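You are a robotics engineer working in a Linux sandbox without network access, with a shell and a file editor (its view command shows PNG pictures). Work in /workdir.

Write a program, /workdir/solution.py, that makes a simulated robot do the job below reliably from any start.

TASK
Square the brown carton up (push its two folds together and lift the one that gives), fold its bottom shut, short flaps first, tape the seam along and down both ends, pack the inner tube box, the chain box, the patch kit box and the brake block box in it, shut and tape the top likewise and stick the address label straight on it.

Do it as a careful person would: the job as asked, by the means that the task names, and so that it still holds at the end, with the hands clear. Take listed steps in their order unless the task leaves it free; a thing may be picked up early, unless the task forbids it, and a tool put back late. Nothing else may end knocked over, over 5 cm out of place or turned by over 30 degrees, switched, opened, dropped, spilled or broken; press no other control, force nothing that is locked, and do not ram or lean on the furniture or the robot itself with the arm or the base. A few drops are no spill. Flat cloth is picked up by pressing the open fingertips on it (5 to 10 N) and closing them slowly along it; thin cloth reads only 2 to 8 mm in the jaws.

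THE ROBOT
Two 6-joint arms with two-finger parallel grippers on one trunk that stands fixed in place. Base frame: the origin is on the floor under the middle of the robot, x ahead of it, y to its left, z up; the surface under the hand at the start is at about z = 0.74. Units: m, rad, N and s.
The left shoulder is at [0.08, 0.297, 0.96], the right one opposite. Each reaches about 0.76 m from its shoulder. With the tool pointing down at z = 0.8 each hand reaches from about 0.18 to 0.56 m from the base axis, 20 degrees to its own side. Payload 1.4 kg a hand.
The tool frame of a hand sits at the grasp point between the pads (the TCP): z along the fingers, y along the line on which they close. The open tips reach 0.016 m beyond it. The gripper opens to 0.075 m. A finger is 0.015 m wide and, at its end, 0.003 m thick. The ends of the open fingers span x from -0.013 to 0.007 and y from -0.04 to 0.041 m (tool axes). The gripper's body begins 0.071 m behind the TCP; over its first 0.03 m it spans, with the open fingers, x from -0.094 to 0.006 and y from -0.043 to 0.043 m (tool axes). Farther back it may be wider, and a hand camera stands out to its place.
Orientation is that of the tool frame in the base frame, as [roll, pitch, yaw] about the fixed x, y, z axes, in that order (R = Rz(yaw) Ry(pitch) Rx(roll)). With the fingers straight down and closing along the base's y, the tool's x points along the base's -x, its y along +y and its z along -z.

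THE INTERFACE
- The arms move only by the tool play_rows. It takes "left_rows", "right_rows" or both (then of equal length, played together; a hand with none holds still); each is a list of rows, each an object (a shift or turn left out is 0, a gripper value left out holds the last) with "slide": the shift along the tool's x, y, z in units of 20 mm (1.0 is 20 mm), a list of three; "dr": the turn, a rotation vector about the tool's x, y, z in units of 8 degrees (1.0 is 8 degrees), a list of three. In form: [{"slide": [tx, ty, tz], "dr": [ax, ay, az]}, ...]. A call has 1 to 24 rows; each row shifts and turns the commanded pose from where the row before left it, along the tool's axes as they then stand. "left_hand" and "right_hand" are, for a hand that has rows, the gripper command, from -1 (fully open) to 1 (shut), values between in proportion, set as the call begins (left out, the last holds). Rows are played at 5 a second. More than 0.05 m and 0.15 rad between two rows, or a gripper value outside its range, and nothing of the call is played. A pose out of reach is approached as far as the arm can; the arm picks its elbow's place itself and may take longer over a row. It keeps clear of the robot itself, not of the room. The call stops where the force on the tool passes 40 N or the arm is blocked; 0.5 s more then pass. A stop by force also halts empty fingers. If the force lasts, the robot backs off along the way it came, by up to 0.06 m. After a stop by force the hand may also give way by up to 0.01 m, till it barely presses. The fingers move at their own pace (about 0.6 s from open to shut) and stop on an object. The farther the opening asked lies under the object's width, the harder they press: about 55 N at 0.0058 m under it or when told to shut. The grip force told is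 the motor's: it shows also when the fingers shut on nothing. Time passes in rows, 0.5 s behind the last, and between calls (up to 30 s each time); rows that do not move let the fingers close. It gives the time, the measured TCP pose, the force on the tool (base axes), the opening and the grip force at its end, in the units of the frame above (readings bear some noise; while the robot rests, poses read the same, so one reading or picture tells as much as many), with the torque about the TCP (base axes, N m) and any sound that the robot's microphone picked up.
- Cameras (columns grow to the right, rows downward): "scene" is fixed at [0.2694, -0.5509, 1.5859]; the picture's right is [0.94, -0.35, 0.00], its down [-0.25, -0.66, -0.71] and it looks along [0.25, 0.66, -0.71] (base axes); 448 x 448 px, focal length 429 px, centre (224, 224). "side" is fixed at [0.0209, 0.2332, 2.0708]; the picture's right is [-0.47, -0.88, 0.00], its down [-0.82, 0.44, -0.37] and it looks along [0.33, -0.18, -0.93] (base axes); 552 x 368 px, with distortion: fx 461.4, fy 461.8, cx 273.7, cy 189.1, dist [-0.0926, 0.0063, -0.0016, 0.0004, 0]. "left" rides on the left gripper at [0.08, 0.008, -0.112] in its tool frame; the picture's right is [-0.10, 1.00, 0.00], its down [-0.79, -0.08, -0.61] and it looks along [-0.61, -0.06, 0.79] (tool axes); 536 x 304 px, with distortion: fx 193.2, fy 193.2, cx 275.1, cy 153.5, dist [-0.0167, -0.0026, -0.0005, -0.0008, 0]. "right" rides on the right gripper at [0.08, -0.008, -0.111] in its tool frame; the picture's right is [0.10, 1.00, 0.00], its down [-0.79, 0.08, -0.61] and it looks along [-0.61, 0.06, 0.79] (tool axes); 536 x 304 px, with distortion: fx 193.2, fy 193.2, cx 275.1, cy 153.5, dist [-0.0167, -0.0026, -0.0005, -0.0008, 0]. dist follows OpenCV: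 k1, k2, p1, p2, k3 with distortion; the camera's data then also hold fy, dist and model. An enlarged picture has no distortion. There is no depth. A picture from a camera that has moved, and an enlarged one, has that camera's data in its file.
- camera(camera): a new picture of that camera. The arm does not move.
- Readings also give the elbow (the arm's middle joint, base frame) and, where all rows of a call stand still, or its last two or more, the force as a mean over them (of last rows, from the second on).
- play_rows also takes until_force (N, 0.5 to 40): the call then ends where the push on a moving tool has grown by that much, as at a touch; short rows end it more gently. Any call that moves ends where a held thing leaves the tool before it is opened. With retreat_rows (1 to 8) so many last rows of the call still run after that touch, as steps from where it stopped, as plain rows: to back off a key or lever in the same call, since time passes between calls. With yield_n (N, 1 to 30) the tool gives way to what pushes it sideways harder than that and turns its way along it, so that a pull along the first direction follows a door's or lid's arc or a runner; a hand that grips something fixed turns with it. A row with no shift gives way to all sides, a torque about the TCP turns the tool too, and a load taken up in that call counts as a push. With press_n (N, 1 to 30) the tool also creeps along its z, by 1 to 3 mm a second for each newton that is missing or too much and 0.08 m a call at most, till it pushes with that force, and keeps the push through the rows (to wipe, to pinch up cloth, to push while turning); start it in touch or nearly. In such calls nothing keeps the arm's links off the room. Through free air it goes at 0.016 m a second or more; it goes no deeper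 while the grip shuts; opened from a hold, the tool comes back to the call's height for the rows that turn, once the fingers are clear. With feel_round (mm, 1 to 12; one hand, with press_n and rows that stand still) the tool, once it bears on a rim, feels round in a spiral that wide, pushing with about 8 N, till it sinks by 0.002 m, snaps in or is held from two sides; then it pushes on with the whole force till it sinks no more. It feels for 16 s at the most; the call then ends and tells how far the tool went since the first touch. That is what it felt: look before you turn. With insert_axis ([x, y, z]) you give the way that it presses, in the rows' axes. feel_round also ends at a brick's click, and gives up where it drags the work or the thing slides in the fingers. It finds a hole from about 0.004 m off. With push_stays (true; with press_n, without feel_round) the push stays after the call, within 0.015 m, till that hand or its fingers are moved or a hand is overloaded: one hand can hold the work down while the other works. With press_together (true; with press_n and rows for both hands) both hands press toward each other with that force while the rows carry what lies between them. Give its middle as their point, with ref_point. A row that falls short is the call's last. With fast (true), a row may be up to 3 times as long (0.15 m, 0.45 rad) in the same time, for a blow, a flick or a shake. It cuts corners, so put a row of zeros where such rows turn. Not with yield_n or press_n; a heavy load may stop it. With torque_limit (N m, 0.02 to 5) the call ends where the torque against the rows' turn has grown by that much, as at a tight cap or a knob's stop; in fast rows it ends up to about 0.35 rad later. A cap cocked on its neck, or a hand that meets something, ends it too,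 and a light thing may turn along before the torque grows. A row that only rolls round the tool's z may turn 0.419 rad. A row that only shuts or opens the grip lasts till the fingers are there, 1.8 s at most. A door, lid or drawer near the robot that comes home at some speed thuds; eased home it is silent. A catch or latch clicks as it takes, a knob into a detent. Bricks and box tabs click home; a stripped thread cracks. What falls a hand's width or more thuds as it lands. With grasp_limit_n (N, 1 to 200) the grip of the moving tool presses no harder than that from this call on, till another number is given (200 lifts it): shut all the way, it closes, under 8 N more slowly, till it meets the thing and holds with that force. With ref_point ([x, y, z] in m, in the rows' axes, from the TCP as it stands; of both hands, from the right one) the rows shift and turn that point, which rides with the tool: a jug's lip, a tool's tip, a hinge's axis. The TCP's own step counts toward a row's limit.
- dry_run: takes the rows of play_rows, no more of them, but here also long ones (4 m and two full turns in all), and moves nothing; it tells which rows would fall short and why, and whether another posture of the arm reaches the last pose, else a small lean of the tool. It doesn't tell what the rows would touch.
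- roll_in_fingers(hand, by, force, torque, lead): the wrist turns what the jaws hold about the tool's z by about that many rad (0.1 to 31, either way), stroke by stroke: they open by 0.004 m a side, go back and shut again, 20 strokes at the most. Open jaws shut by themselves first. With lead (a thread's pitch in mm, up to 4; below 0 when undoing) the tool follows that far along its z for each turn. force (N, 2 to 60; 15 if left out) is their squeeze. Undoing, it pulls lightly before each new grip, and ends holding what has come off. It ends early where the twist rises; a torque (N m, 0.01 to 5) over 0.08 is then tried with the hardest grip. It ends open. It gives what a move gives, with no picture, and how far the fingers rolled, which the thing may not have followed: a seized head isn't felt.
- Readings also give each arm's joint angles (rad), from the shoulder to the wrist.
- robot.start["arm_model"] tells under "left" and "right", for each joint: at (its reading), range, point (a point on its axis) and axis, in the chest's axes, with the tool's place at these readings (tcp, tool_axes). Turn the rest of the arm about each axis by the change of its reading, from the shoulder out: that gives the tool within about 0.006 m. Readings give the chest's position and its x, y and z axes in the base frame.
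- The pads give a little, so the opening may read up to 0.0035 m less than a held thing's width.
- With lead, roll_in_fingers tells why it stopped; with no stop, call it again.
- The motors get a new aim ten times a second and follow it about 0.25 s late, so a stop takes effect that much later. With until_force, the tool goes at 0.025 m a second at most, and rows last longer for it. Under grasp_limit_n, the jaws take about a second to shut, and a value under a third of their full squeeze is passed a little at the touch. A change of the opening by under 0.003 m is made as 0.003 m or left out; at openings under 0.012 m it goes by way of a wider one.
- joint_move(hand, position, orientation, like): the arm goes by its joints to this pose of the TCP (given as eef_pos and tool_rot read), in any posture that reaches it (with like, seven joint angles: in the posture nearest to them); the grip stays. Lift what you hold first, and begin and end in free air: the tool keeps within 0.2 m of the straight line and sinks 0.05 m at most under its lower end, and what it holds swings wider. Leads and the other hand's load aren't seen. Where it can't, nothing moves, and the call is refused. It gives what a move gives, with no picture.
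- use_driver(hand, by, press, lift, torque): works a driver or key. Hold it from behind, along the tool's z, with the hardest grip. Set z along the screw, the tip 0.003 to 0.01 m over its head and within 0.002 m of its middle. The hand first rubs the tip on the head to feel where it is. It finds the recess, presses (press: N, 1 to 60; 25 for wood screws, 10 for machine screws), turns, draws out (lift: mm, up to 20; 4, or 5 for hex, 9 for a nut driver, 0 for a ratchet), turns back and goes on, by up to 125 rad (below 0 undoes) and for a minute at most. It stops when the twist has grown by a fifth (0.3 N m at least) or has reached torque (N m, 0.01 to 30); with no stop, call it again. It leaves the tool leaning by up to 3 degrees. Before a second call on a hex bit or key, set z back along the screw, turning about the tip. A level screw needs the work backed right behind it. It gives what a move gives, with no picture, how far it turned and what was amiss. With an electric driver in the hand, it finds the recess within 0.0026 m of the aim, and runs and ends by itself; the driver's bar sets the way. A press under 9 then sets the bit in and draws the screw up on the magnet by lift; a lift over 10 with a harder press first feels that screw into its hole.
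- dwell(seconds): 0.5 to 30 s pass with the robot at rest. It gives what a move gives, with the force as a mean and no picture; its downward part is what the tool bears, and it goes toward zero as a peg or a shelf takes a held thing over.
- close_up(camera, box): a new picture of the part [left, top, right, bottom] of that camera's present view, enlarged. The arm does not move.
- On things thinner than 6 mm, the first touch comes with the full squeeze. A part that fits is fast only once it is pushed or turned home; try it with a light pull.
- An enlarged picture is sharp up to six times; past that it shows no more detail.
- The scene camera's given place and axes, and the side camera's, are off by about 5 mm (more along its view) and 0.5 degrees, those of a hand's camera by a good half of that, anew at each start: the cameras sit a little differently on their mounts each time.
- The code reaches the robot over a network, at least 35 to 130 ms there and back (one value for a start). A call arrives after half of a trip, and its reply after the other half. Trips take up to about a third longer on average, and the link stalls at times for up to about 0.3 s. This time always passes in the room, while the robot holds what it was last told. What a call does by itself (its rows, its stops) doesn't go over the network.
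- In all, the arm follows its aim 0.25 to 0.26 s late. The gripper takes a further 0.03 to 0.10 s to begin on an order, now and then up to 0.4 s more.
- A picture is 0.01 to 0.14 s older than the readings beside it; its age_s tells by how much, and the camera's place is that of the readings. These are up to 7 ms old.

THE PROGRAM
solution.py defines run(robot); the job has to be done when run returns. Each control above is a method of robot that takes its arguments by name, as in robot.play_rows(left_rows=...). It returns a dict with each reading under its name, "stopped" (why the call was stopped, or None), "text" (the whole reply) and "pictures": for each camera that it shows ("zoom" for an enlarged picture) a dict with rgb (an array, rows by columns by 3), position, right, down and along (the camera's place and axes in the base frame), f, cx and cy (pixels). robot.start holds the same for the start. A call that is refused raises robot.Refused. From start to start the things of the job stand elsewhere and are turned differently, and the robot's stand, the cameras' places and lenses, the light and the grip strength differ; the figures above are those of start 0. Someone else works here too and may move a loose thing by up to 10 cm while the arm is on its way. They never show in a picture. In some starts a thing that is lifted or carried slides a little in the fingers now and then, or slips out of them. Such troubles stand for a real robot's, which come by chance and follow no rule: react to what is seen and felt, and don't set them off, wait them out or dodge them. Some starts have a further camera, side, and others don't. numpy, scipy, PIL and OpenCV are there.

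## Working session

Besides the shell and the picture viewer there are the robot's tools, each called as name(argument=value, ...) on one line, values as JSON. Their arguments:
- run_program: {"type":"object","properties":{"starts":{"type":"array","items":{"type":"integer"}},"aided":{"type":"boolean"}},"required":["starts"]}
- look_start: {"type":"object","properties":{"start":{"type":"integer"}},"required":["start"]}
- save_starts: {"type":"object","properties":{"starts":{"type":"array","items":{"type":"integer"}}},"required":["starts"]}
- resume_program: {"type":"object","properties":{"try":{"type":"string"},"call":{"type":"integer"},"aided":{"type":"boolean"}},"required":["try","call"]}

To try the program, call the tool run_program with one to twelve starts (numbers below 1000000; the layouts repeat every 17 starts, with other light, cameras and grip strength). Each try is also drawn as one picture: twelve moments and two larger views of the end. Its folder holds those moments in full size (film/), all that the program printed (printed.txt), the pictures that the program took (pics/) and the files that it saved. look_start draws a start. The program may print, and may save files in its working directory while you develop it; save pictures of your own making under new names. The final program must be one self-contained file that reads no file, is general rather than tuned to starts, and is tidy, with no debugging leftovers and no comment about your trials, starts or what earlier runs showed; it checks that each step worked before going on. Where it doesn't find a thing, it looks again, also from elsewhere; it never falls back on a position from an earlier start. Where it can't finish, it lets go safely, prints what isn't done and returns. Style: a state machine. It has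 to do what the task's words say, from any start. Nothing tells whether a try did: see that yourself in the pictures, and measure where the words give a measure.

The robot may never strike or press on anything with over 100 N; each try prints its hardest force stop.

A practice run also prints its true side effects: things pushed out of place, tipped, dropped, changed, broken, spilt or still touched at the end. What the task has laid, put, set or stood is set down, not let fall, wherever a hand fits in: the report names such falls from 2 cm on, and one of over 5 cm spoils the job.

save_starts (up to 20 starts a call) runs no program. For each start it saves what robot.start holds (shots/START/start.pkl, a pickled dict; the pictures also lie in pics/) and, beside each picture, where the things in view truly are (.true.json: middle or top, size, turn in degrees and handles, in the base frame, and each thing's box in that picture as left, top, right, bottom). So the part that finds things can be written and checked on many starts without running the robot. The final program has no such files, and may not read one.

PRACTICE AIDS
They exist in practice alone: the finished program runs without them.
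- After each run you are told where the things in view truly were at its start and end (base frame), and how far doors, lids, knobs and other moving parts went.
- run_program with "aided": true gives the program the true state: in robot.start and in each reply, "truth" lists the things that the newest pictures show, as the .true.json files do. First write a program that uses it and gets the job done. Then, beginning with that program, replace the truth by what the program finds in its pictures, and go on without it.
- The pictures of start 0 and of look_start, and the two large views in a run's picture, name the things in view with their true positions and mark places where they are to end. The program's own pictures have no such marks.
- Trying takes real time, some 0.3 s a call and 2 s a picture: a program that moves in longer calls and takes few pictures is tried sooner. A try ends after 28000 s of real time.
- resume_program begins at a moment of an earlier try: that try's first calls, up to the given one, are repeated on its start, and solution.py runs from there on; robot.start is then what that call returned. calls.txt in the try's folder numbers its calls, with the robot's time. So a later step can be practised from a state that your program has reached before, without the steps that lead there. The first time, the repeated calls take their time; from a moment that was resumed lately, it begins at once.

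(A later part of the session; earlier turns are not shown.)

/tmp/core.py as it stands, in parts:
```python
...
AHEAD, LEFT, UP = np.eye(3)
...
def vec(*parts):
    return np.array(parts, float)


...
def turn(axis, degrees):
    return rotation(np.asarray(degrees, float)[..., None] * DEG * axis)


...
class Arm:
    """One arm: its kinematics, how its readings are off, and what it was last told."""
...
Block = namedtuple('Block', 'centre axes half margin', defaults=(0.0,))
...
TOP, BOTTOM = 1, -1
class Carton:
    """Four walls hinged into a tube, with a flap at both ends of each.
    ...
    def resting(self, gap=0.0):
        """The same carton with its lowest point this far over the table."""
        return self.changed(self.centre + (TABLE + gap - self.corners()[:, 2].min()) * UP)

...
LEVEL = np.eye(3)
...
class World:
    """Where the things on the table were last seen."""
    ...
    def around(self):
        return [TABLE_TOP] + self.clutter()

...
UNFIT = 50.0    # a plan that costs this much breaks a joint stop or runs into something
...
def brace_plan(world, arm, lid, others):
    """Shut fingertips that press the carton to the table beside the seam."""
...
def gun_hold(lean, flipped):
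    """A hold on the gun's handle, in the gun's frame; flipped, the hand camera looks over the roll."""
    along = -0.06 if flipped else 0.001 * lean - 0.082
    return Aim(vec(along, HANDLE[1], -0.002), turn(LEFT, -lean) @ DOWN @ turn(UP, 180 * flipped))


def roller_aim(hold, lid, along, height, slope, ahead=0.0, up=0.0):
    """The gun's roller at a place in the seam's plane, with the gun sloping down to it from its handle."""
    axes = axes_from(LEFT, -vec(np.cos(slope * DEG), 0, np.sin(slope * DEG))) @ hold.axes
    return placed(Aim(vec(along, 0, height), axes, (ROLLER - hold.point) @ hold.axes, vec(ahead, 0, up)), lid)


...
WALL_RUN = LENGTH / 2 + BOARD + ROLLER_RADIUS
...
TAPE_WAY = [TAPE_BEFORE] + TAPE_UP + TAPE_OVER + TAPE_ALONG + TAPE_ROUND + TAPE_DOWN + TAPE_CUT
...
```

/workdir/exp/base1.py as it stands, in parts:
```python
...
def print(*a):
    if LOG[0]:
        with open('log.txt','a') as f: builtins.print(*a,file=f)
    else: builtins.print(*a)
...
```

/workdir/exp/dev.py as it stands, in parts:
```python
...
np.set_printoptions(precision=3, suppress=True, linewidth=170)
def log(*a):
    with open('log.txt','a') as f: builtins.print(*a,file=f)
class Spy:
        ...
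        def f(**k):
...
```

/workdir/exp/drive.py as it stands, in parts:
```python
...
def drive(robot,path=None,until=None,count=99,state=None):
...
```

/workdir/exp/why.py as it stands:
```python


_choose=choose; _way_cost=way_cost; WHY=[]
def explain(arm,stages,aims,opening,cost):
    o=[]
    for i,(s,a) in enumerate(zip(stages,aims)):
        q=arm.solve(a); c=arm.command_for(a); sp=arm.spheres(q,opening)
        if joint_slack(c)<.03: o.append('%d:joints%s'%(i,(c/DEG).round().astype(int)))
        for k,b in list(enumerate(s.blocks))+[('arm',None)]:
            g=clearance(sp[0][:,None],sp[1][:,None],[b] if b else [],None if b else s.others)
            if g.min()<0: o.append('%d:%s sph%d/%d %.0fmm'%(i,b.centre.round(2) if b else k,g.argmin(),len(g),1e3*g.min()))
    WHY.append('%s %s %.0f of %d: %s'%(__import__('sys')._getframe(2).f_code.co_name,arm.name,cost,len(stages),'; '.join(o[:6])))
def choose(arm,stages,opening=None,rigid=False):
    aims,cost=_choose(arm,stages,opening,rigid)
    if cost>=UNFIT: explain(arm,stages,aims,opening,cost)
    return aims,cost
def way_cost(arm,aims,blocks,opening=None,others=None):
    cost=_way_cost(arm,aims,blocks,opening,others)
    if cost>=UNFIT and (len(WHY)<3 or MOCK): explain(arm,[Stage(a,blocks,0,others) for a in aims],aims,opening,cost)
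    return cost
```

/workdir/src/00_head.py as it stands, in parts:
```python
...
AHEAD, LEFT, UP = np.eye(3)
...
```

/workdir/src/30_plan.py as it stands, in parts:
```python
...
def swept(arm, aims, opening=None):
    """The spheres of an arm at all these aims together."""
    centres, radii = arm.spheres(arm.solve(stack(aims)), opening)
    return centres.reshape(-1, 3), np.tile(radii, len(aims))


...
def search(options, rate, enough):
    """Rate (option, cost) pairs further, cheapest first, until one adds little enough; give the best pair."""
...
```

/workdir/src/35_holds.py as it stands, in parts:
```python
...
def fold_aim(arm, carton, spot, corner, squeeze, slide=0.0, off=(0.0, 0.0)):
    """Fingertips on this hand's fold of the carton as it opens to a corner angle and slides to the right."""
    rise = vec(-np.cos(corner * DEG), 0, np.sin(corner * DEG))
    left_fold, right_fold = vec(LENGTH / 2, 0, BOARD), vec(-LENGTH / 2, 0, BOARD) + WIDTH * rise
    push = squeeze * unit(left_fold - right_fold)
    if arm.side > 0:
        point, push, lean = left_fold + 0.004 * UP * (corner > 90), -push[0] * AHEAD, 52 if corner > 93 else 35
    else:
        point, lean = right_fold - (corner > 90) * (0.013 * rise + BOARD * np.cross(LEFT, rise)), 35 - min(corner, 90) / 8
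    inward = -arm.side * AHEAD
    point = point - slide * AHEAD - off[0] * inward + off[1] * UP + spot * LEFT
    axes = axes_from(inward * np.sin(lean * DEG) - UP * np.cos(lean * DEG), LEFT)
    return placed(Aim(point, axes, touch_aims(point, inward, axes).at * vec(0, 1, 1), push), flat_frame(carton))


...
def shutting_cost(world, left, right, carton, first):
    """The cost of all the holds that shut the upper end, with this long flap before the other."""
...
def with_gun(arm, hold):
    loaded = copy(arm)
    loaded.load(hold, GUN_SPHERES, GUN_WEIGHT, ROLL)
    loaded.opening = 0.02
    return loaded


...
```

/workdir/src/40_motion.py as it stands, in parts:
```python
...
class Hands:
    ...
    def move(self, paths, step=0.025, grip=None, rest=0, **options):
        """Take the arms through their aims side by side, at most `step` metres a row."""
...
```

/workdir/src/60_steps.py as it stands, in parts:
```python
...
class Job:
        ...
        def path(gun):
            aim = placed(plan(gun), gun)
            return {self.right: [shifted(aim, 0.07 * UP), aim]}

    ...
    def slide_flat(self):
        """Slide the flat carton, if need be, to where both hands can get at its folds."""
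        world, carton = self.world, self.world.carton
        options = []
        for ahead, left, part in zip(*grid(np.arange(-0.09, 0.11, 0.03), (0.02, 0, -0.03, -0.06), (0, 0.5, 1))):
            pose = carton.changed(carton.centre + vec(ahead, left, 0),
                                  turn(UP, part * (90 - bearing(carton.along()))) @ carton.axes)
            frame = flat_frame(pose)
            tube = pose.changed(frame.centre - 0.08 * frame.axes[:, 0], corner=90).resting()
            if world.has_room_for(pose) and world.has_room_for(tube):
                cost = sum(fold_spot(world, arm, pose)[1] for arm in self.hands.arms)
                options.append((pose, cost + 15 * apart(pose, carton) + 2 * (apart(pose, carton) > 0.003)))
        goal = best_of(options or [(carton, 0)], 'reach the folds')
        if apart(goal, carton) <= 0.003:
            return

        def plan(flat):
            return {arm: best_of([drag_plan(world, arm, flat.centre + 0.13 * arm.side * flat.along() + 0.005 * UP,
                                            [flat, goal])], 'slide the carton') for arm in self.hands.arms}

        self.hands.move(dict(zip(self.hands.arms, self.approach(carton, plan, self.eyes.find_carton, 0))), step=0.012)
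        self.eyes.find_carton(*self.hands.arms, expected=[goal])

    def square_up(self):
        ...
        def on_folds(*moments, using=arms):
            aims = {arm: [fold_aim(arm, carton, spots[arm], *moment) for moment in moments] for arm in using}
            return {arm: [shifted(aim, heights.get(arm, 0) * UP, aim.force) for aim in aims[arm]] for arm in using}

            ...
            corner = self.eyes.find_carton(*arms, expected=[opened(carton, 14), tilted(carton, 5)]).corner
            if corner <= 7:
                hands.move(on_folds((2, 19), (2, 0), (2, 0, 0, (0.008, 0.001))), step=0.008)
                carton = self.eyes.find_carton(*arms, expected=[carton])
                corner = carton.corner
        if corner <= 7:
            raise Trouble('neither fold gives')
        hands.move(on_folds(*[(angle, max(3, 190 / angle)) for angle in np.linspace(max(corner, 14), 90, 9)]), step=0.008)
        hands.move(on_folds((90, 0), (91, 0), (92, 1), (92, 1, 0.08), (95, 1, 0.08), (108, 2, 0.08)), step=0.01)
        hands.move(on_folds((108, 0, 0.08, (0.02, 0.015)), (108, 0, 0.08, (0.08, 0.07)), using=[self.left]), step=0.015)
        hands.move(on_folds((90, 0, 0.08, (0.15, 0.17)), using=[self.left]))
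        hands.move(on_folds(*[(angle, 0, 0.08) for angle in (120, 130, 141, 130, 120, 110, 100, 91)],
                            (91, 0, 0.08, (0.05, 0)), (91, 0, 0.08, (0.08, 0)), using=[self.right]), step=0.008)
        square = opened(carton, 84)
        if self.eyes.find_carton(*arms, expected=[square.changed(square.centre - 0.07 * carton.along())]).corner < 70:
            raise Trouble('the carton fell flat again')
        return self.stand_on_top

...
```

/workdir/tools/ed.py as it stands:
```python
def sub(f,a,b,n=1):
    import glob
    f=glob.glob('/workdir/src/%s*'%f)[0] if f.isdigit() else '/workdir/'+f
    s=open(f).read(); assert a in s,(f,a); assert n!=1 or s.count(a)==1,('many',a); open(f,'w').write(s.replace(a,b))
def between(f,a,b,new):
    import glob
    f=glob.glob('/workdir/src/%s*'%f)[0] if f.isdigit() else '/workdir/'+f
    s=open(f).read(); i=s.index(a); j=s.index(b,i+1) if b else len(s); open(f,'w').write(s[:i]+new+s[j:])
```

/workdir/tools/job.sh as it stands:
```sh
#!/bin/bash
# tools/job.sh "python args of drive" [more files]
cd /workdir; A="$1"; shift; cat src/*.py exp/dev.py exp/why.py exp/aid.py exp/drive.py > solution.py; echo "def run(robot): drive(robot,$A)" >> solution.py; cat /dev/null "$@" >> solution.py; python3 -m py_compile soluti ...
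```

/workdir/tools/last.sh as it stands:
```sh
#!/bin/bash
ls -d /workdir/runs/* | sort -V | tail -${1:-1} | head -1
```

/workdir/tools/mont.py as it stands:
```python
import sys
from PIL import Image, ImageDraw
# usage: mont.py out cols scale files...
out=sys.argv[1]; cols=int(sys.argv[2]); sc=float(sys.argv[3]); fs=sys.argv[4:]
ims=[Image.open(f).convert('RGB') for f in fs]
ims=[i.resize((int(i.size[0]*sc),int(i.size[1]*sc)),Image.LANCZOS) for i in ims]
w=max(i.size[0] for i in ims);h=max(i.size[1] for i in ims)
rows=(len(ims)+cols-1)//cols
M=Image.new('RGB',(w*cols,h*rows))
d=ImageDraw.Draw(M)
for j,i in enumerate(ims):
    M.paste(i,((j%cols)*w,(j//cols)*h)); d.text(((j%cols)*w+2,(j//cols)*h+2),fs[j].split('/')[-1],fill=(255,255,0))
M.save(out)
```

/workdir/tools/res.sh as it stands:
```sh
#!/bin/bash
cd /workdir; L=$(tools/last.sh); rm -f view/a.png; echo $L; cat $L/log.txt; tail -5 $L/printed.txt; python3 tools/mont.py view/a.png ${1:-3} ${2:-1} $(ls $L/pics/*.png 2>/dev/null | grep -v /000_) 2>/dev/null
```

```bash
cd /workdir && ls runs | head -20 | tr '\n' ' '; for r in 010 011 016; do echo "== $r"; ls runs/${r}_*/ | tr '\n' ' '; done; grep -l "135\|141" exp/e[0-9].py exp/e1[0-3].py; cat exp/e7.py; cat exp/e8.py
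```

```text
002_start3 003_start6 004_start3 005_start14 005_start3 005_start8 006_start14 007_start14 008_start14 009_start14 010_start14 011_start14 012_start14 013_start14 014_start14 015_start14 016_start14 017_start14 018_start14 019_start14 == 010
calls.txt film film.png log.txt pics printed.txt solution.py state28.pkl == 011
calls.txt film film.png log.txt pics printed.txt solution.py state37.pkl state43.pkl == 016
calls.txt film film.png log.txt pics printed.txt solution.py state76.pkl exp/e5.py
exp/e6.py
exp/e7.py
exp/e8.py
exp/e10.py
exp/e12.py
def run(robot):
    b=Bot(robot,'/workdir/runs/016_start14/state76.pkl'); C=tell(b)
    c=C.p-.033*C.R[:,2]; yaw=88; c1=V(.38,-.12,.93); yaw1=35; H=(('left',1),('right',-1))
    def w(s,c,yaw,gap,F,pit,roll,dz=0):
        n=-s*V(np.cos(yaw*D),np.sin(yaw*D),0); return tip(c-n*(.1135+.005+gap)+dz*UP,poke(n,42,pit,roll),n*F)
    k={h:best(h,lambda p,p1,r:[w(s,c,yaw,.02,0,p,r),w(s,c1,yaw1,.02,0,p1,r)],[0,15,-15,30,-30],[0,15,-15,30,-30,45,-45],[30,150]) for h,s in H}
    def both(c,yaw,gap,F,i,dp=0,dz=0): return {h:w(s,c,yaw,gap,F,k[h][i]-s*dp,k[h][2],dz) for h,s in H}
    jgo(b,**both(c,yaw,.03,0,0,dz=.07)); b.go(**both(c,yaw,.02,0,0)); b.go(**both(c,yaw,0,5,0),step=.008); tell(b); b.show()
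    print([b.cmd[h][1][:,0] for h,s in H])
    for dz in(.04,.08,.115): b.go(**both(c,yaw,0,5,0,dz=dz),step=.01); tell(b)
    b.show()
    for y in np.linspace(yaw,yaw1,6)[1:]: b.go(**both(c1,y,0,5,1),step=.015)
    b.show(); dp=0
    for i in range(2):
        C=tell(b); dp+=np.cross(-C.R[:,2],UP)@C.R[:,0]/D; print(dp); b.go(**both(c1,yaw1,0,5,1,dp))
    for z in(.91,.9):
        c1[2]=z; b.go(**both(c1,yaw1,0,5,1,dp),step=.005); tell(b)
    b.go(**both(c1,yaw1,.0,0,1,dp),step=.005); b.go(**both(c1,yaw1,.025,0,1,dp),step=.005); tell(b); b.save()
def both(c,yaw,pit,gap,F=0,dz=0,t=50,roll=0):
    Z=Rz(yaw*D)
    return {h:tip(V(*c)+Z@V(0,s*(.1135+gap),dz),Z@Ry(-pit*D)@Rx(-s*t*D)@Rz(s*roll*D)@DOWN,Z@V(0,-s*F,0)) for h,s in(('left',1),('right',-1))}
def run(robot):
    b=Bot(robot,'/workdir/runs/016_start14/state76.pkl')
    c=V(.41,-.121,.835)
    b.go(**both(c,-2,10,.03,dz=.07))
    for t,roll in((35,0),(50,0),(65,0),(75,0),(65,-45),(50,30),(50,60),(60,60),(60,85)):
        k=dict(t=t,roll=roll); w=b.truth['brown carton right wall']['centre']; c=V(w[0],w[1]+.112,.835)
        b.go(**both(c,-2,20,.025,**k)); b.go(**both(c,-2,20,.004,7,**k),step=.01)
        b.go(**both(c,-2,20,.004,7,dz=.015,**k),step=.005); b.carton(k); b.show()
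        b.go(**both(c,-2,20,.004,7,**k),step=.005); b.go(**both(c,-2,20,.025,**k))
    b.go(left=tip((.35,.1,1.0),DOWN),right=(V(.3,-.22,1),DOWN),lg=.075)
    b.zoom('scene',V(.35,.07,1.03),.14)
```

```bash
cd /workdir && for r in 010 011 014 015 016; do echo "== $r"; sed -n '/^# *exp/,$p' runs/${r}_start14/solution.py | head -0; n=$(cat exp/base1.py | wc -l); tail -n 26 runs/${r}_start14/solution.py | sed -n '/^def \(fold\|tips\|pose\|at\|w\|run\)/,$p' | cut -c1-240; done
```

```text
== 010
def run(robot):
    b=Bot(robot)
    RL=lambda t:Rx(-t*D)@DOWN; RR=lambda t:Rx(t*D)@DOWN
    x=.397; z=.745
    b.go(left=tip((x,.082,.85),RL(15)),right=tip((x,-.32,.85),RR(15)),lg=0,rg=0)
    for tl,tr,zl,zr,F in ((12,12,.7405,.741,14),(23,23,.7405,.743,14),(35,23,.7415,.746,9),(35,23,.7415,.746,15)):
        c=b.truth['brown carton']['centre']; x=c[0]-.003; y=c[1]
        b.go(left=[tip((x,y+.117,z),RL(tl)) for z in(.76,zl)],right=[tip((x,y-.277,z),RR(tr)) for z in(.76,zr)],step=.015)
        b.go(left=[tip((x,y+.11,zl),RL(tl),(0,-f,0)) for f in (2,F)],right=[tip((x,y-.27,zr),RR(tr),(0,f,0)) for f in (2,F)],step=.004); b.show((tl,tr,zl,zr,F)); b.carton()
        for dz in (.006,.015,.03):
            b.go(right=tip((x,y-.27,zr+dz),RR(tr),(0,F,0)),step=.003); b.show(dz,['right']); b.carton()
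            if b.truth['brown carton left wall']['now']>6: break
        if b.truth['brown carton left wall']['now']>6: break
        b.go(right=tip((x,y-.27,zr),RR(tr),(0,F,0)),step=.006)
        b.go(left=tip((x,y+.115,zl),RL(tl)),right=tip((x,y-.275,zr),RR(tr)),step=.006)
    b.look()
    b.save()
== 011
def run(robot):
    b=Bot(robot,'/workdir/runs/010_start14/state28.pkl')
    RL=lambda t:Rx(-t*D)@DOWN; RR=lambda t:Rx(t*D)@DOWN
    x=.409; y=-.042
    def at(a,F,tl=35):
        r=.16; u=unit([0,.22+r*np.cos(a*D),-r*np.sin(a*D)]); 
        b.go(left=tip((x,y+.11,.742),RL(tl),(0,-F*u[1],0)),right=tip((x,y-.11-r*np.cos(a*D),.7415+r*np.sin(a*D)),RR(23),F*u),step=.008); b.show(a); b.carton()
    for a,F in((15,7),(25,4),(40,3),(55,2.5),(70,2.5),(80,2.5),(90,2.5)): at(a,F)
    b.look(); b.save()
    p=b.cmd['right'][0]
    b.go(right=(p+V(0,-.05,.01),None),step=.008); b.carton()
    b.go(right=(p+V(0,-.12,.02),None),step=.008); b.carton()
    b.call('dwell',seconds=10); b.carton()
    b.call('dwell',seconds=20); b.carton(); b.look(); b.save()
== 014
def run(robot):
    b=Bot(robot,'/workdir/runs/011_start14/state37.pkl')
    RL=lambda t:Rx(-t*D)@DOWN; RR=lambda t:Rx(t*D)@DOWN
    x=.409; y=-.042; tl=35
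    def at(a,F=0):
        r=.16; u=unit([0,.22+r*np.cos(a*D),-r*np.sin(a*D)]); 
        b.go(left=tip((x,y+.11,.744),RL(tl),(0,-F*u[1],0)),right=tip((x,y-.113-r*np.cos(a*D),.7415+r*np.sin(a*D)),RR(23),F*u),step=.008); b.carton(a)
    for a in(85,80,70,60,50,40,30): at(a)
    for a in(45,60,75,90): at(a,2)
    b.call('dwell',seconds=30)
    for a in(80,70,60,50,40,30): at(a)
    for a in(45,60,75,90): at(a,2)
    y=-.14; at(90,2); tl=55; at(90,2); b.save()
    for a in(100,110,120): at(a,2.5); b.show()
    b.look()
    for a in(110,100,90,80,70,60,50): at(a)
    b.save()
== 015
def run(robot):
    b=Bot(robot,'/workdir/runs/011_start14/state37.pkl')
    RL=lambda t:Rx(-t*D)@DOWN; RR=lambda t:Rx(t*D)@DOWN
    x=.409; y=-.042; tl=35
    def at(a,F=0):
        r=.16; u=unit([0,.22+r*np.cos(a*D),-r*np.sin(a*D)]); 
        b.go(left=tip((x,y+.11,.746),RL(tl),(0,-F*u[1],0)),right=tip((x,y-.113-r*np.cos(a*D),.7415+r*np.sin(a*D)-.015),RR(23),F*u),step=.008); b.carton(a)
    for a in(88,80,70,60,50,40,30): at(a)
    for a in(45,60,75,90): at(a,1)
    b.call('dwell',seconds=30)
    for a in(80,70,60,50,40): at(a)
    for a in(60,75,90): at(a,1)
    y=-.14; at(90,1); tl=55; at(90,1); b.save()
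    for a in(100,110,120): at(a,2.5); b.show()
    b.look()
    for a in(110,100,90,80,70,60,50): at(a)
    b.save()
== 016
def run(robot):
    b=Bot(robot,'/workdir/runs/015_start14/state59.pkl')
    RL=lambda t:Rx(-t*D)@DOWN; RR=lambda t:Rx(t*D)@DOWN
    x=.409; y=-.135
    def at(a,r=.148):
        b.go(right=tip((x,y-.11-r*np.cos(a*D)-.006*np.sin(a*D),.7435+r*np.sin(a*D)-.006*np.cos(a*D)),RR(23)),step=.008); b.carton(a); b.show('',['right'])
    at(100); at(110)
    b.go(left=(b.cmd['left'][0]+V(0,.02,.02),None)); b.carton()
    b.go(left=(b.cmd['left'][0]+V(0,.16,.16),RL(20))); b.carton()
    for a in(120,130,140,145): at(a)
    b.look()
    for a in(130,110,100,90,80,70): at(a)
    b.go(right=(b.cmd['right'][0]+V(0,-.03,0),None)); b.carton()
    b.save()
```

```bash
cd /workdir/tools; python3 - <<'EOF'
from ed import *
sub('35',"BOARD * np.cross(LEFT, rise)), 35 - min(corner, 90) / 8","BOARD * np.cross(LEFT, rise)), 24")
sub('35',"(108, 2, 0.08)","(108, 2, 0.04)")
between('60',"        hands.move(on_folds((90, 0), (91, 0)","        square = opened",'''        hands.move(on_folds((90, 0), (91, 0), (92, 1), (92, 1, 0.04), (95, 1, 0.04), (108, 2, 0.04)), step=0.01)
        hands.move(on_folds((108, 0, 0.04, (0.02, 0.015)), (108, 0, 0.04, (0.08, 0.07)), using=[self.left]), step=0.015)
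        hands.move(on_folds((90, 0, 0.04, (0.15, 0.17)), using=[self.left]))
        hands.move(on_folds(*[(angle, 0, 0.04) for angle in (120, 130, 141, 130, 120, 110, 100, 91)],
                            (91, 0, 0.04, (0.05, 0)), (91, 0, 0.04, (0.08, 0)), using=[self.right]), step=0.008)
''')
sub('60',"square.centre - 0.07 * carton","square.centre - 0.035 * carton")
sub('60',"frame.centre - 0.08 * frame","frame.centre - 0.04 * frame")
sub('60',"(0.02, 0, -0.03, -0.06)","(0.02, 0, -0.025, -0.05, -0.075)")
EOF
cd ..; tools/job.sh "None"; OMP_NUM_THREADS=1 python3 tools/mock.py 14 | cut -c1-200
```

```text
=== #0 lay_gun_ready t=0 cpu=0 [ 0.4   -0.12   0.746] yaw 90/0 z [1. 0. 0.] th 2 
=== #14 square_up t=0 cpu=0 [ 0.4   -0.12   0.746] yaw 90/0 z [1. 0. 0.] th 2 
=== #41 stand_on_top t=0 cpu=5 [ 0.4   -0.108  0.823] yaw 90/0 z [1. 0. 0.] th 84 
=== #50 fold_short_flaps t=0 cpu=7 [ 0.38  -0.07   0.871] yaw 88/-0 z [-0.  0. -1.] th 84 
=== #64 fold_long_flaps t=0 cpu=8 [ 0.38  -0.07   0.871] yaw 88/-0 z [-0.  0. -1.] th 84 B0=95 B2=95
=== #96 swing t=0 cpu=9 [ 0.38  -0.07   0.871] yaw 88/-0 z [-0.  0. -1.] th 84 B0=90 B1=90 B2=90 B3=90
=== #103 tape t=0 cpu=10 [ 0.404 -0.047  0.871] yaw 138/-0 z [-0. -0. -1.] th 84 B0=90 B1=90 B2=90 B3=90
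=== #141 turn_over t=0 cpu=11 [ 0.404 -0.047  0.871] yaw 138/-0 z [-0. -0. -1.] th 84 B0=90 B1=90 B2=90 B3=90
=== #169 pack t=0 cpu=18 [ 0.38  -0.07   0.792] yaw 80/0 z [ 0. -0.  1.] th 84 B0=90 B1=90 B2=90 B3=90
TROUBLE
no posture serves to pack the inner tube box
#170
['pack:1337', 'approach:1005', 'plan:1333', 'best_of:524']
pack_plan left 77 of 4: 1:[ 0.46 -0.08  0.88] sph8/45 -2mm; 2:[ 0.46 -0.08  0.88] sph8/45 -2mm
l [0.401 0.07  0.804] err [-3  4  1] dq [ 0.  0. -0. -0.  0. -0.] F [0. 0. 0.] w 0.0000
r [ 0.385 -0.073  0.791] err [ 5 -3 -2] dq [-0. -0.  0.  0. -0. -0.] F [-0. -0.  0.] w 0.0000
=== end #170
mock ok: 170 calls 1372 rows ~393 s, cpu 17.9
```

```bash
cd /workdir; tools/job.sh "None,'pack'"
```

```text
(no output)
```

run_program(starts=[14], aided=true)

```text
start 14: the program crashed; ended at 243 s after 104 calls; force stops 0; side effects: spares carton front bottom is still touched; spares gun is still touched; picture: runs/073_start14/film.png
truly, at the start (base frame, m): brown carton middle [0.4, -0.04, 0.742], turned -90.0 degrees; inner tube box middle [0.32, 0.155, 0.761], turned 2.0 degrees; brown carton inside top [0.355, -0.04, 0.823], turned -90.0 degrees; chain box middle [0.298, 0.248, 0.755], turned 59.0 degrees; patch kit box middle [0.45, 0.15, 0.752], turned -93.0 degrees; brake block box middle [0.423, 0.265, 0.755], turned -76.0 degrees; address label middle [0.575, 0.19, 0.815], turned -90.0 degrees; brown carton left bottom flap middle [0.313, -0.01, 0.748], turned to 0.0 degrees (shut 90.0, open 0.0); brown carton front bottom flap middle [0.309, -0.04, 0.742], turned to 0.0 degrees (shut 90.0, open 0.0); brown carton back bottom flap middle [0.309, -0.2, 0.751], turned to 0.0 degrees (shut 90.0, open 0.0);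 brown carton left wall middle [0.4, -0.01, 0.748], turned to 2.0 degrees (shut 90.0, open 0.0); brown carton right bottom flap middle [0.312, -0.23, 0.745], turned to -0.0 degrees (shut 90.0, open 0.0); brown carton back wall middle [0.4, -0.2, 0.751], turned to 178.0 degrees (shut 90.0, open 0.0); brown carton right wall middle [0.4, -0.23, 0.745], turned to 2.0 degrees (shut 90.0, open 0.0); brown carton left top flap middle [0.487, -0.01, 0.748], turned to 0.0 degrees (shut 90.0, open 0.0); brown carton front top flap middle [0.491, -0.04, 0.742], turned to 0.0 degrees (shut 90.0, open 0.0)
truly, at the end (base frame, m): brown carton middle [0.321, -0.1, 0.868], turned -67.0 degrees; inner tube box middle [0.32, 0.155, 0.761], turned 2.0 degrees; brown carton inside top [0.396, -0.068, 0.914], turned -67.0 degrees; chain box middle [0.298, 0.248, 0.755], turned 59.0 degrees; patch kit box middle [0.45, 0.15, 0.752], turned -93.0 degrees; brake block box middle [0.423, 0.265, 0.755], turned -76.0 degrees; address label middle [0.575, 0.19, 0.815], turned -90.0 degrees; brown carton left bottom flap middle [0.368, -0.002, 0.917], turned to 90.0 degrees (shut 90.0, open 0.0); brown carton left wall middle [0.352, 0.035, 0.87], turned to 90.3 degrees (shut 90.0, open 0.0); brown carton front bottom flap middle [0.358, -0.084, 0.92], turned to 90.3 degrees (shut 90.0, open 0.0); red tape gun middle [0.413, -0.112, 1.078], turned -92.0 degrees; brown carton back bottom flap middle [0.445, -0.046, 0.952], turned to 42.1 degrees (shut 90.0, open 0.0); brown carton back wall middle [0.471, -0.034, 0.871], turned to 89.7 degrees (shut 90.0, open 0.0); brown carton right bottom flap middle [0.423, -0.133, 0.917], turned to 90.0 degrees (shut 90.0, open 0.0); brown carton left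 top flap middle [0.353, 0.036, 0.782], turned to -0.0 degrees (shut 90.0, open 0.0); brown carton front top flap middle [0.333, -0.095, 0.779], turned to 16.0 degrees (shut 90.0, open 0.0)
truly, parts that move: brown carton left bottom flap turns from 90 (shut) to 0 (open) degrees: 0 at the start, 0 to 114.3 on the way, 90 at the end; brown carton front bottom flap turns from 90 (shut) to 0 (open) degrees: 0 at the start, -5.1 to 90.3 on the way, 90.3 at the end; brown carton back bottom flap turns from 90 (shut) to 0 (open) degrees: 0 at the start, -4.5 to 90.3 on the way, 42.1 at the end; brown carton left wall turns from 90 (shut) to 0 (open) degrees: 2 at the start, 2 to 113.3 on the way, 90.3 at the end; brown carton right bottom flap turns from 90 (shut) to 0 (open) degrees: -0 at the start, -0 to 107.7 on the way, 90 at the end; brown carton back wall turns from 90 (shut) to 0 (open) degrees: 178 at the start, 66.7 to 178 on the way, 89.7 at the end; brown carton right wall turns from 90 (shut) to 0 (open) degrees: 2 at the start, 2 to 113.3 on the way, 88.2 at the end; brown carton left top flap turns from 90 (shut) to 0 (open) degrees: 0 at the start, 0 to 0 on the way, -0 at the end
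Traceback (most recent call last):
  File "solution.py", line 1566, in drive
    try: state=state()
               ~~~~~^^
  File "solution.py", line 1303, in tape
    hands.move({left: [shifted(left.aim, ZERO), shifted(left.aim, 0.03 * UP)]}, step=0.01)
    ~~~~~~~~~~^^^^^^^^^^^^^^^^^^^^^^^^^^^^^^^^^^^^^^^^^^^^^^^^^^^^^^^^^^^^^^^^^^^^^^^^^^^^
  File "solution.py", line 932, in move
    raise Trouble(f'a move was cut short: {fault}')
<run_path>.Trouble: a move was cut short: out of reach

During handling of the above exception, another exception occurred:

Traceback (most recent call last):
  File "solution.py", line 1573, in run
    def run(robot): drive(robot,None,'pack')
                    ~~~~~^^^^^^^^^^^^^^^^^^^
  File "solution.py", line 1568, in drive
    log('TROUBLE',e,'#%d'%J.hands.robot.n,[f.name+':%d'%f.lineno for f in traceback.extract_tb(e.__traceback__)[1:]],*(WHY[::max(1,len(WHY)//12)] if MOCK else WHY[-3:]),*[astr(J.hands,a) for a in J.hands.arms],sep='\n'); J.eyes.find_carton(); J.eyes.zoom('scene',J.world.carton.centre,.5); J.eyes.zoom('side',J.world.carton.centre,.5); break
    ~~~^^^^^^^^^^^^^^^^^^^^^^^^^^^^^^^^^^^^^^^^^^^^^^^^^^^^^^^^^^^^^^^^^^^^^^^^^^^^^^^^^^^^^^^^^^^^^^^^^^^^^^^^^^^^^^^^^^^^^^^^^^^^^^^^^^^^^^^^^^^^^^^^^^^^^^^^^^^^^^^^^^^^^^^^^^^^^^^^^^^^^^^^^^^^^^^^^^^^^^^^^^^^^^^^^^^^
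TypeError: log() got an unexpected keyword argument 'sep'
```

```bash
cd /workdir; tools/res.sh 2 1 | cut -c1-200
```

```text
/workdir/runs/073_start14
#0 survey [ 0.4   -0.12   0.747] yaw 90/-0 z [ 1. -0.  0.] th 2  off 1
=== #0 lay_gun_ready t=0 cpu=0 
#1 red tape gun [0.448, -0.433, 0.769] 5.0 0 exp [ 0.448 -0.433  0.769] 5
#11 red tape gun [0.42, -0.513, 0.769] 39.0 0 exp [ 0.419 -0.511  0.769] 39
=== #11 square_up t=18 cpu=0 
#16 approach [ 0.4   -0.12   0.747] yaw 90/-0 z [ 1.  0. -0.] th 2  off 0
#17 slide_flat [ 0.4   -0.134  0.747] yaw 91/-0 z [ 1.    0.01 -0.  ] th 2  off 12
#21 approach [ 0.4   -0.134  0.746] yaw 91/-0 z [ 1.    0.01 -0.  ] th 2  off 0
#30 square_up [ 0.403 -0.133  0.764] yaw 88/1 z [ 1.   -0.03 -0.  ] th 14  off 8
       l [0.411 0.047 0.749] err [13 -9  7] dq [ -1.3  -0.5  -0.5  -7.2 -12.2  -4.4] F [ -0.8 -17.    2.5] w 0.0000
       r [ 0.393 -0.312  0.782] err [-8  8  2] dq [ 1.2  0.   0.1  5.4 14.6  4.5] F [ 0.6 16.1  2.6] w 0.0000
#37 square_up [ 0.399 -0.104  0.822] yaw 90/0 z [ 1. -0.  0.] th 79  off 8
=== #37 stand_on_top t=76 cpu=4 
#42 approach [ 0.399 -0.104  0.822] yaw 90/0 z [ 1. -0.  0.] th 79  off 0
#46 carry [ 0.378 -0.07   0.871] yaw 88/0 z [ 0.  0. -1.] th 80  off 2
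=== #46 fold_short_flaps t=104 cpu=6 
#49 approach [ 0.378 -0.07   0.871] yaw 88/0 z [ 0.  0. -1.] th 80  off 0
#52 fold_short_flaps [ 0.387 -0.076  0.871] yaw 87/-0 z [-0. -0. -1.] th 88 B0=64 B2=107 T3=2 off 13
       l [0.373 0.    0.973] err [ -8 -12   0] dq [ 0.3 -0.5  0.   1.2 -0.4  1.1] F [-2.6  4.1  4.8] w 0.0000
       r [ 0.371 -0.136  0.899] err [ -5  -6 -10] dq [ 0.   0.4 -0.6  1.7 -0.7  0.1] F [-0.7 -0.5 -0.8] w 0.0000
#57 fold_short_flaps [ 0.386 -0.076  0.871] yaw 87/-0 z [-0. -0. -1.] th 88 B0=104 B2=104 T3=2 off 1
       l [ 0.377 -0.069  0.903] err [ -6   5 -11] dq [-0.1  0.1  0.5  0.2 -1.2 -0.7] F [-0.6 -0.7 -1.8] w 0.0749
=== #57 fold_long_flaps t=136 cpu=8 
#59 approach [ 0.386 -0.076  0.871] yaw 87/-0 z [-0. -0. -1.] th 88 B0=104 B2=104 T3=2 off 0
       l [ 0.377 -0.069  0.903] err [ -6   5 -11] dq [-0.1  0.1  0.5  0.2 -1.2 -0.7] F [-0.6 -0.7 -1.8] w 0.0749
#64 fold_long_flaps [ 0.384 -0.076  0.872] yaw 87/0 z [ 0.  0. -1.] th 88 B0=87 B1=63 B2=89 T3=2 off 3
#67 approach [ 0.385 -0.076  0.872] yaw 87/0 z [ 0.01  0.   -1.  ] th 88 B0=87 B1=64 B2=89 T3=2 off 1
#73 fold_long_flaps [ 0.385 -0.076  0.873] yaw 87/1 z [ 0.01  0.01 -1.  ] th 88 B0=87 B1=64 B2=89 T3=2 B3=30 off 2
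#85 fold_long_flaps [ 0.394 -0.082  0.871] yaw 85/-0 z [ 0. -0. -1.] th 88 B0=90 B1=90 B2=90 T3=2 B3=90 off 14
       l [ 0.383 -0.005  0.919] err [-6  3 -7] dq [0.2 1.2 1.4 2.1 3.2 0.5] F [  1.1   0.5 -11.6] w 0.0430
=== #85 swing t=194 cpu=9 
#89 swing [ 0.409 -0.067  0.871] yaw 111/0 z [ 0.  0. -1.] th 88 B0=90 B1=41 B2=90 T3=6 B3=90 off 61
       l [0.353 0.    0.919] err [ 3 12 -6] dq [-0.2  1.3  1.   5.9 -2.9 -0.3] F [ -2.1  -0.7 -10.8] w 0.0448
=== #89 tape t=208 cpu=9 
#94 red tape gun [0.42, -0.513, 0.769] 39.0 0 exp [ 0.42  -0.513  0.769] 39
#101 tape [ 0.4   -0.069  0.87 ] yaw 114/0 z [ 0.01  0.01 -1.  ] th 88 B0=90 B1=42 B2=90 T3=14 B3=90 off 13
       l [ 0.344 -0.004  0.918] err [-6  8 -8] dq [-0.1  0.9  1.4  4.8 -0.2  0.1] F [ -0.2   0.5 -10.4] w 0.0448
       r [ 0.466 -0.207  0.865] err [2 0 2] dq [ 0.  -0.1 -0.6 -5.1 -0.7  0.1] F [ 2.2  0.9 -1. ] w 0.0217
   #104 None ['left hand out of reach, approached as far as the arm can: row 3 (row 3: the arm would meet the other arm; short by 0.003 m and 0.017 rad)']
                    ~~~~~^^^^^^^^^^^^^^^^^^^
  File "solution.py", line 1568, in drive
    log('TROUBLE',e,'#%d'%J.hands.robot.n,[f.name+':%d'%f.lineno for f in traceback.extract_tb(e.__traceback__)[1:]],*(WHY[::max(1,len(WHY)//12)] if MOCK else WHY[-3:]),*[astr(J.hands,a) for a in J.ha
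    ~~~^^^^^^^^^^^^^^^^^^^^^^^^^^^^^^^^^^^^^^^^^^^^^^^^^^^^^^^^^^^^^^^^^^^^^^^^^^^^^^^^^^^^^^^^^^^^^^^^^^^^^^^^^^^^^^^^^^^^^^^^^^^^^^^^^^^^^^^^^^^^^^^^^^^^^^^^^^^^^^^^^^^^^^^^^^^^^^^^^^^^^^^^^^^^^^^^^
TypeError: log() got an unexpected keyword argument 'sep'
```

```bash
cd /workdir; sed -n 84,92p runs/073_start14/calls.txt | cut -c1-150; ls runs/073_start14/film; sed -i "s/builtins.print(\*a,file=f)/builtins.print(*a,file=f,**k)/; s/^def log(\*a):/def log(*a,**k):/" exp/dev.py; python3 tools/mont.py view/a.png 3 .8 $(ls runs/073_start14/film/* | sed -n '10,12p')
```

```text
84 193.0 s play_rows
85 194.0 s play_rows
86 198.7 s play_rows
87 201.2 s play_rows
88 206.1 s play_rows
89 207.9 s play_rows
90 213.6 s play_rows
91 214.6 s play_rows
92 215.4 s play_rows
00_0s.png
01_16s.png
02_34s.png
03_45s.png
04_63s.png
05_89s.png
06_109s.png
07_135s.png
08_159s.png
09_180s.png
10_214s.png
11_243s.png
```

View /workdir/view/a.png

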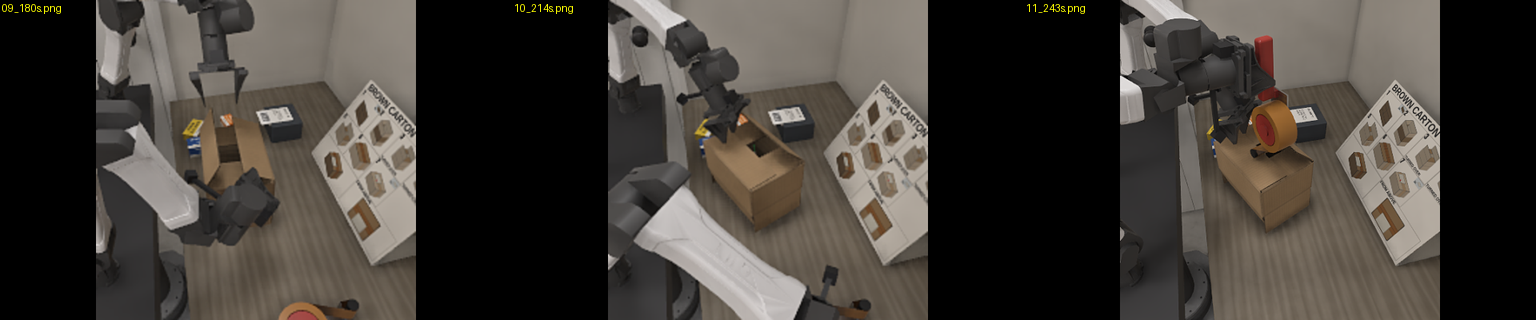

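```bash
cd /workdir
cat src/*.py > /tmp/core.py; cat > /tmp/map.py <<'EOF'
import sys,time; sys.path.insert(0,'/tmp')
from core import *
L,R=Arm('left'),Arm('right'); W=World(); W.walls=[Block(vec(.4,.52,1),LEVEL,vec(1,.1,1),.03)]
end=int(sys.argv[1]); XS=np.arange(.28,.57,.04)
mk=lambda x,y,u:Carton(vec(x,y,.8),turn(UP,u)@turn(AHEAD,180*(end==BOTTOM)),88,{(s,e):90*(end==TOP and e==BOTTOM) for s in range(4) for e in(1,-1)}).resting()
print('end',end,XS.round(2))
for u in(115,125,135,145):
  for y in(-.19,-.13,-.07,-.01,.05):
    o=[]
    for x in XS:
        lid=mk(x,y,u).lid(); t=[]
        for lean in(-10,5,20):
            h=gun_hold(lean,True); way=[roller_aim(h,lid,*m) for m in TAPE_WAY]; G=with_gun(R,h); c=way_cost(G,way,W.around())
            t.append((c,brace_plan(W,L,lid,swept(G,way[-9::2]))[1] if c<UNFIT else 999))
        c,b=min(t,key=sum); o.append('   -  ' if c>=UNFIT else '%2.0f/%-3s'%(c,'x' if b>=UNFIT else '%.0f'%b))
    print('tape',u,'%5.2f'%y,*o,flush=True)
for u in(80,95,110):
  for y in(-.19,-.13,-.07,-.01):
    print('shut',u,'%5.2f'%y,*['%6.0f'%min(shutting_cost(W,L,R,mk(x,y,u),f) for f in(1,3)) for x in XS[:-2]],flush=True)
EOF
export OMP_NUM_THREADS=1; python3 /tmp/map.py -1 > /tmp/m1 & python3 /tmp/map.py 1 > /tmp/m2; wait; paste /tmp/m1 <(cut -c15- /tmp/m2)
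```

```text
end -1 [0.28 0.32 0.36 0.4  0.44 0.48 0.52 0.56]	32 0.36 0.4  0.44 0.48 0.52 0.56]
tape 115 -0.19    -    0/x    0/x    0/x    0/x    0/x    0/x    0/x  	    -    0/3    0/x    0/x    0/x    0/x    0/x    0/x  
tape 115 -0.13    -    0/x    0/x    0/x    0/x    0/x    0/x    0/x  	    -    0/3    0/3    0/x    0/x    0/x    1/x    0/x  
tape 115 -0.07    -    0/x    0/x    0/x    0/x    0/x    0/x    0/x  	    -    0/x    0/x    0/x    0/x    0/x    1/x    0/x  
tape 115 -0.01    -    0/x    0/x    0/x    0/x    0/x    0/x    0/x  	    -    0/x    0/x    0/x    0/x    1/x    0/x    0/x  
tape 115  0.05  1/x    0/x    0/x    0/x    0/x    0/x    0/x    0/x  	    -    0/x    0/x    0/x    0/x    1/x    0/x    0/x  
tape 125 -0.19    -    1/2    0/2    0/x    0/x    0/x    0/x    0/x  	    -      -    0/2    0/2    0/x    0/x    0/x    0/x  
tape 125 -0.13    -      -    0/3    0/x    0/x    0/x    0/x    0/x  	    -      -    0/2    0/2    0/x    0/x    0/x    0/x  
tape 125 -0.07    -      -    0/x    0/x    0/x    0/x    0/x    0/x  	    -      -    0/2    0/2    0/x    0/x    0/x    1/x  
tape 125 -0.01    -    1/x    0/x    0/x    0/x    0/x    0/x    0/x  	    -    1/x    0/x    0/x    1/x    0/x    0/x    0/x  
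tape 125  0.05    -    0/x    0/x    0/x    0/x    0/x    0/x    0/x  	    -    1/x    0/x    0/x    1/x    0/x    0/x    0/x  
tape 135 -0.19    -    0/2    0/2    0/x    0/x    0/x    0/x    0/x  	    -      -    1/2    0/2    0/x    0/x    0/x    0/x  
tape 135 -0.13    -      -    0/2    0/2    0/x    0/x    0/x    0/x  	    -      -    0/2    0/2    0/2    0/x    0/x    0/x  
tape 135 -0.07    -      -    0/2    0/2    0/x    0/x    0/x    0/x  	    -      -    0/2    0/2    0/2    0/x    0/x    0/x  
tape 135 -0.01    -      -    0/x    0/x    0/x    0/x    0/x    0/x  	    -      -    1/x    0/x    0/2    0/x    0/x    0/x  
tape 135  0.05    -      -    0/x    0/x    0/x    0/x    0/x    0/x  	    -      -    0/x    1/x    1/x    0/x    0/x    0/x  
tape 145 -0.19    -    1/2    0/2    0/2    0/3    0/x    0/x    0/x  	    -      -    0/2    0/2    0/2    0/3    0/x    1/x  
tape 145 -0.13    -      -    0/2    0/2    0/2    0/3    0/x    0/x  	    -      -    1/2    0/2    0/2    0/2    0/3    0/x  
tape 145 -0.07    -      -    0/2    0/2    0/2    0/3    0/3    0/x  	    -      -      -    0/2    0/2    0/2    0/3    0/3  
tape 145 -0.01    -      -    0/2    0/2    0/2    0/3    0/x    0/x  	    -      -      -    0/2    0/2    0/2    0/3    0/3  
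tape 145  0.05    -      -    0/x    0/3    0/x    0/x    0/x    0/x  	    -      -      -    0/3    0/3    0/3    0/3    0/x  
shut 80 -0.19     11     11    264    276    368    481	   212    212    212    212    263    275
shut 80 -0.13    211     11     11     11     13    264	   212     15     13    213    213    213
shut 80 -0.07     14     11     12    213    214    214	    14     12     11     11     13    216
shut 80 -0.01     13     12     12     13    216    264	    14     12     11     11     12    241
shut 95 -0.19    401    398    405    407    510    533	   213    212    264    383    473    519
shut 95 -0.13    214    213    292    295    389    500	   212    211    211    212    285    378
shut 95 -0.07    213    213    212     12    290    319	   213    213    212    212    212    298
shut 95 -0.01     17     17     12     12     13    287	   214    214     16    212    212    273
shut 110 -0.19    465    474    480    489    548    562	    371    442    472    482    489    575
shut 110 -0.13    411    414    425    431    485    545	    213    262    285    358    423    560
shut 110 -0.07    285    304    306    320    331    448	    213    213    266    304    321    369
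shut 110 -0.01    214    215    304    319    327    373	    213    213    213    292    323    358
```

```bash
cd /workdir; cat > /tmp/map.py <<'EOF'
import sys,time; sys.path.insert(0,'/tmp')
from core import *
L,R=Arm('left'),Arm('right'); W=World(); W.walls=[Block(vec(.4,.55,1),LEVEL,vec(1,.1,1),.03)]
end=int(sys.argv[1]); XS=np.arange(.28,.5,.04)
mk=lambda x,y,u:Carton(vec(x,y,.8),turn(UP,u)@turn(AHEAD,180*(end==BOTTOM)),88,{(s,e):90*(end==TOP and e==BOTTOM) for s in range(4) for e in(1,-1)}).resting()
print('end',end,XS.round(2))
for u in(70,80,90,100,115):
  for y in(-.19,-.13,-.07,-.01):
    o=[]
    for x in XS:
        lid=mk(x,y,u).lid(); t=[]
        for lean in(-25,-10,5,20,35):
          for al in(-10,0,10,20,30,42):
            last=[(.1,.012,al,.5,-4),(WALL_RUN,-.01,al,-4,0),(WALL_RUN,-.06,al+8*(al<40),-4,0)]
            h=gun_hold(lean,True); way=[roller_aim(h,lid,*m) for m in TAPE_WAY[:8]+last]; G=with_gun(R,h); c=way_cost(G,way,W.around())
            t.append(((G,way,lean,al),c+.02*al))
        if min(c for _,c in t)>=UNFIT: o.append('     -     '); continue
        p,c=search([a for a in sorted(t,key=lambda a:a[1])[:8]],lambda o:(o[2:],brace_plan(W,L,lid,swept(o[0],o[1][-3:]))[1]),3)
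        o.append('     x     ' if c>=UNFIT else '%2.0f(%3d,%3d)'%(c,*p))
    print('tape %3d'%u,'%5.2f'%y,*o,flush=True)
EOF
export OMP_NUM_THREADS=1; python3 /tmp/map.py -1 > /tmp/m1 & python3 /tmp/map.py 1 > /tmp/m2; wait; paste /tmp/m1 <(cut -c15- /tmp/m2)
```

```text
end -1 [0.28 0.32 0.36 0.4  0.44 0.48]	32 0.36 0.4  0.44 0.48]
tape  70 -0.19      -           -       2(-10,-10)  2(-10,-10)      x           x     	      -           -           -           x           x           x     
tape  70 -0.13      -           -       3(-10, 10)  3(-10, 20)      x           x     	      -           -           -           -           -           -     
tape  70 -0.07      -           -           -           -           -           -     	      -           -           -           -           -           -     
tape  70 -0.01      -           -           -           -           -           -     	      -           -           -           -           -           -     
tape  80 -0.19      -       3(-10,  0)  2(-10,-10)  2(-10,-10)      x           x     	      -           -       4(  5, 20)  2(  5,-10)  2(  5,  0)      x     
tape  80 -0.13      -       2(-10,  0)  2(-10,-10)  2(-10,-10)  2(-10, 10)      x     	      -           -           x       3(  5, 20)      x           x     
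tape  80 -0.07      -       3(-10, 20)  3(-10, 30)  3(-10, 30)      x           -     	      -           -           -           -           -           -     
tape  80 -0.01      -           -           -           -           -           -     	      -           -           -           -           -           -     
tape  90 -0.19      -       3(-10,  0)  2(-10,  0)  2(-10,  0)  3(-10,-10)      x     	      -           x       4(  5, 20)  2(  5, 10)  1(  5,-10)  3(  5,-10)
tape  90 -0.13      -           x       2(-10,  0)  2(-10,  0)  1(-10,-10)  2(-10,-10)	      -           x       4(  5, 20)  2(  5, 10)  2(  5, 10)  2(  5, 20)
tape  90 -0.07      x           x       2(-10,  0)  1(-10,  0)  2(-10, 20)  3(-10, 20)	      -           -       3(  5, 20)  3(  5, 30)      x           x     
tape  90 -0.01      x           x           x           x           x           -     	      -           -           -           -           -           -     
tape 100 -0.19  2(-10,  0)  2(-10,  0)  2(-10,  0)  2(-10,  0)      x           x     	  6(  5, 42)  4(  5, 30)  4(  5, 30)      x       2(  5, 10)  3(  5,-10)
tape 100 -0.13  2(-10,  0)  2(-10,  0)  2(-10,  0)  2(-10,  0)  1(-10,  0)  1(-10,-10)	      x           x           x           x       2(  5, 20)  1(  5,  0)
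tape 100 -0.07  3(-10,  0)      x           x       4(-10,  0)  1(-10,  0)  1(-10,-10)	      -           x           x           x       2(  5, 20)  2(  5, 20)
tape 100 -0.01  3(-10,  0)      x           x           x       3(-10, 20)      x     	      -           x           x           x           x           x     
tape 115 -0.19      -       3(  5, 42)  1(  5,  0)  1(  5,  0)  2(  5,  0)      x     	      -       3( 35, 42)  3( 20, 42)  2(  5, 30)  2(  5, 20)  3( 20, 10)
tape 115 -0.13      -       3(-10, 30)  1(  5,  0)  1(  5,  0)  2(  5,  0)  2(  5,  0)	      -       4( 20, 42)  4( 20, 42)  2(  5, 30)  2(  5, 20)  2(  5, 20)
tape 115 -0.07      -       2(-10,  0)  1(-10,  0)  2(  5,  0)  1(-10,  0)  1(-10,  0)	      -       4(  5, 42)  4(  5, 42)  3(  5, 20)      x       5(  5, 30)
tape 115 -0.01      -           x       2(-10,  0)  3(-10,  0)  3(-10,  0)  3(-10,  0)	      -           x           x           x           x       4(-10, 20)
```

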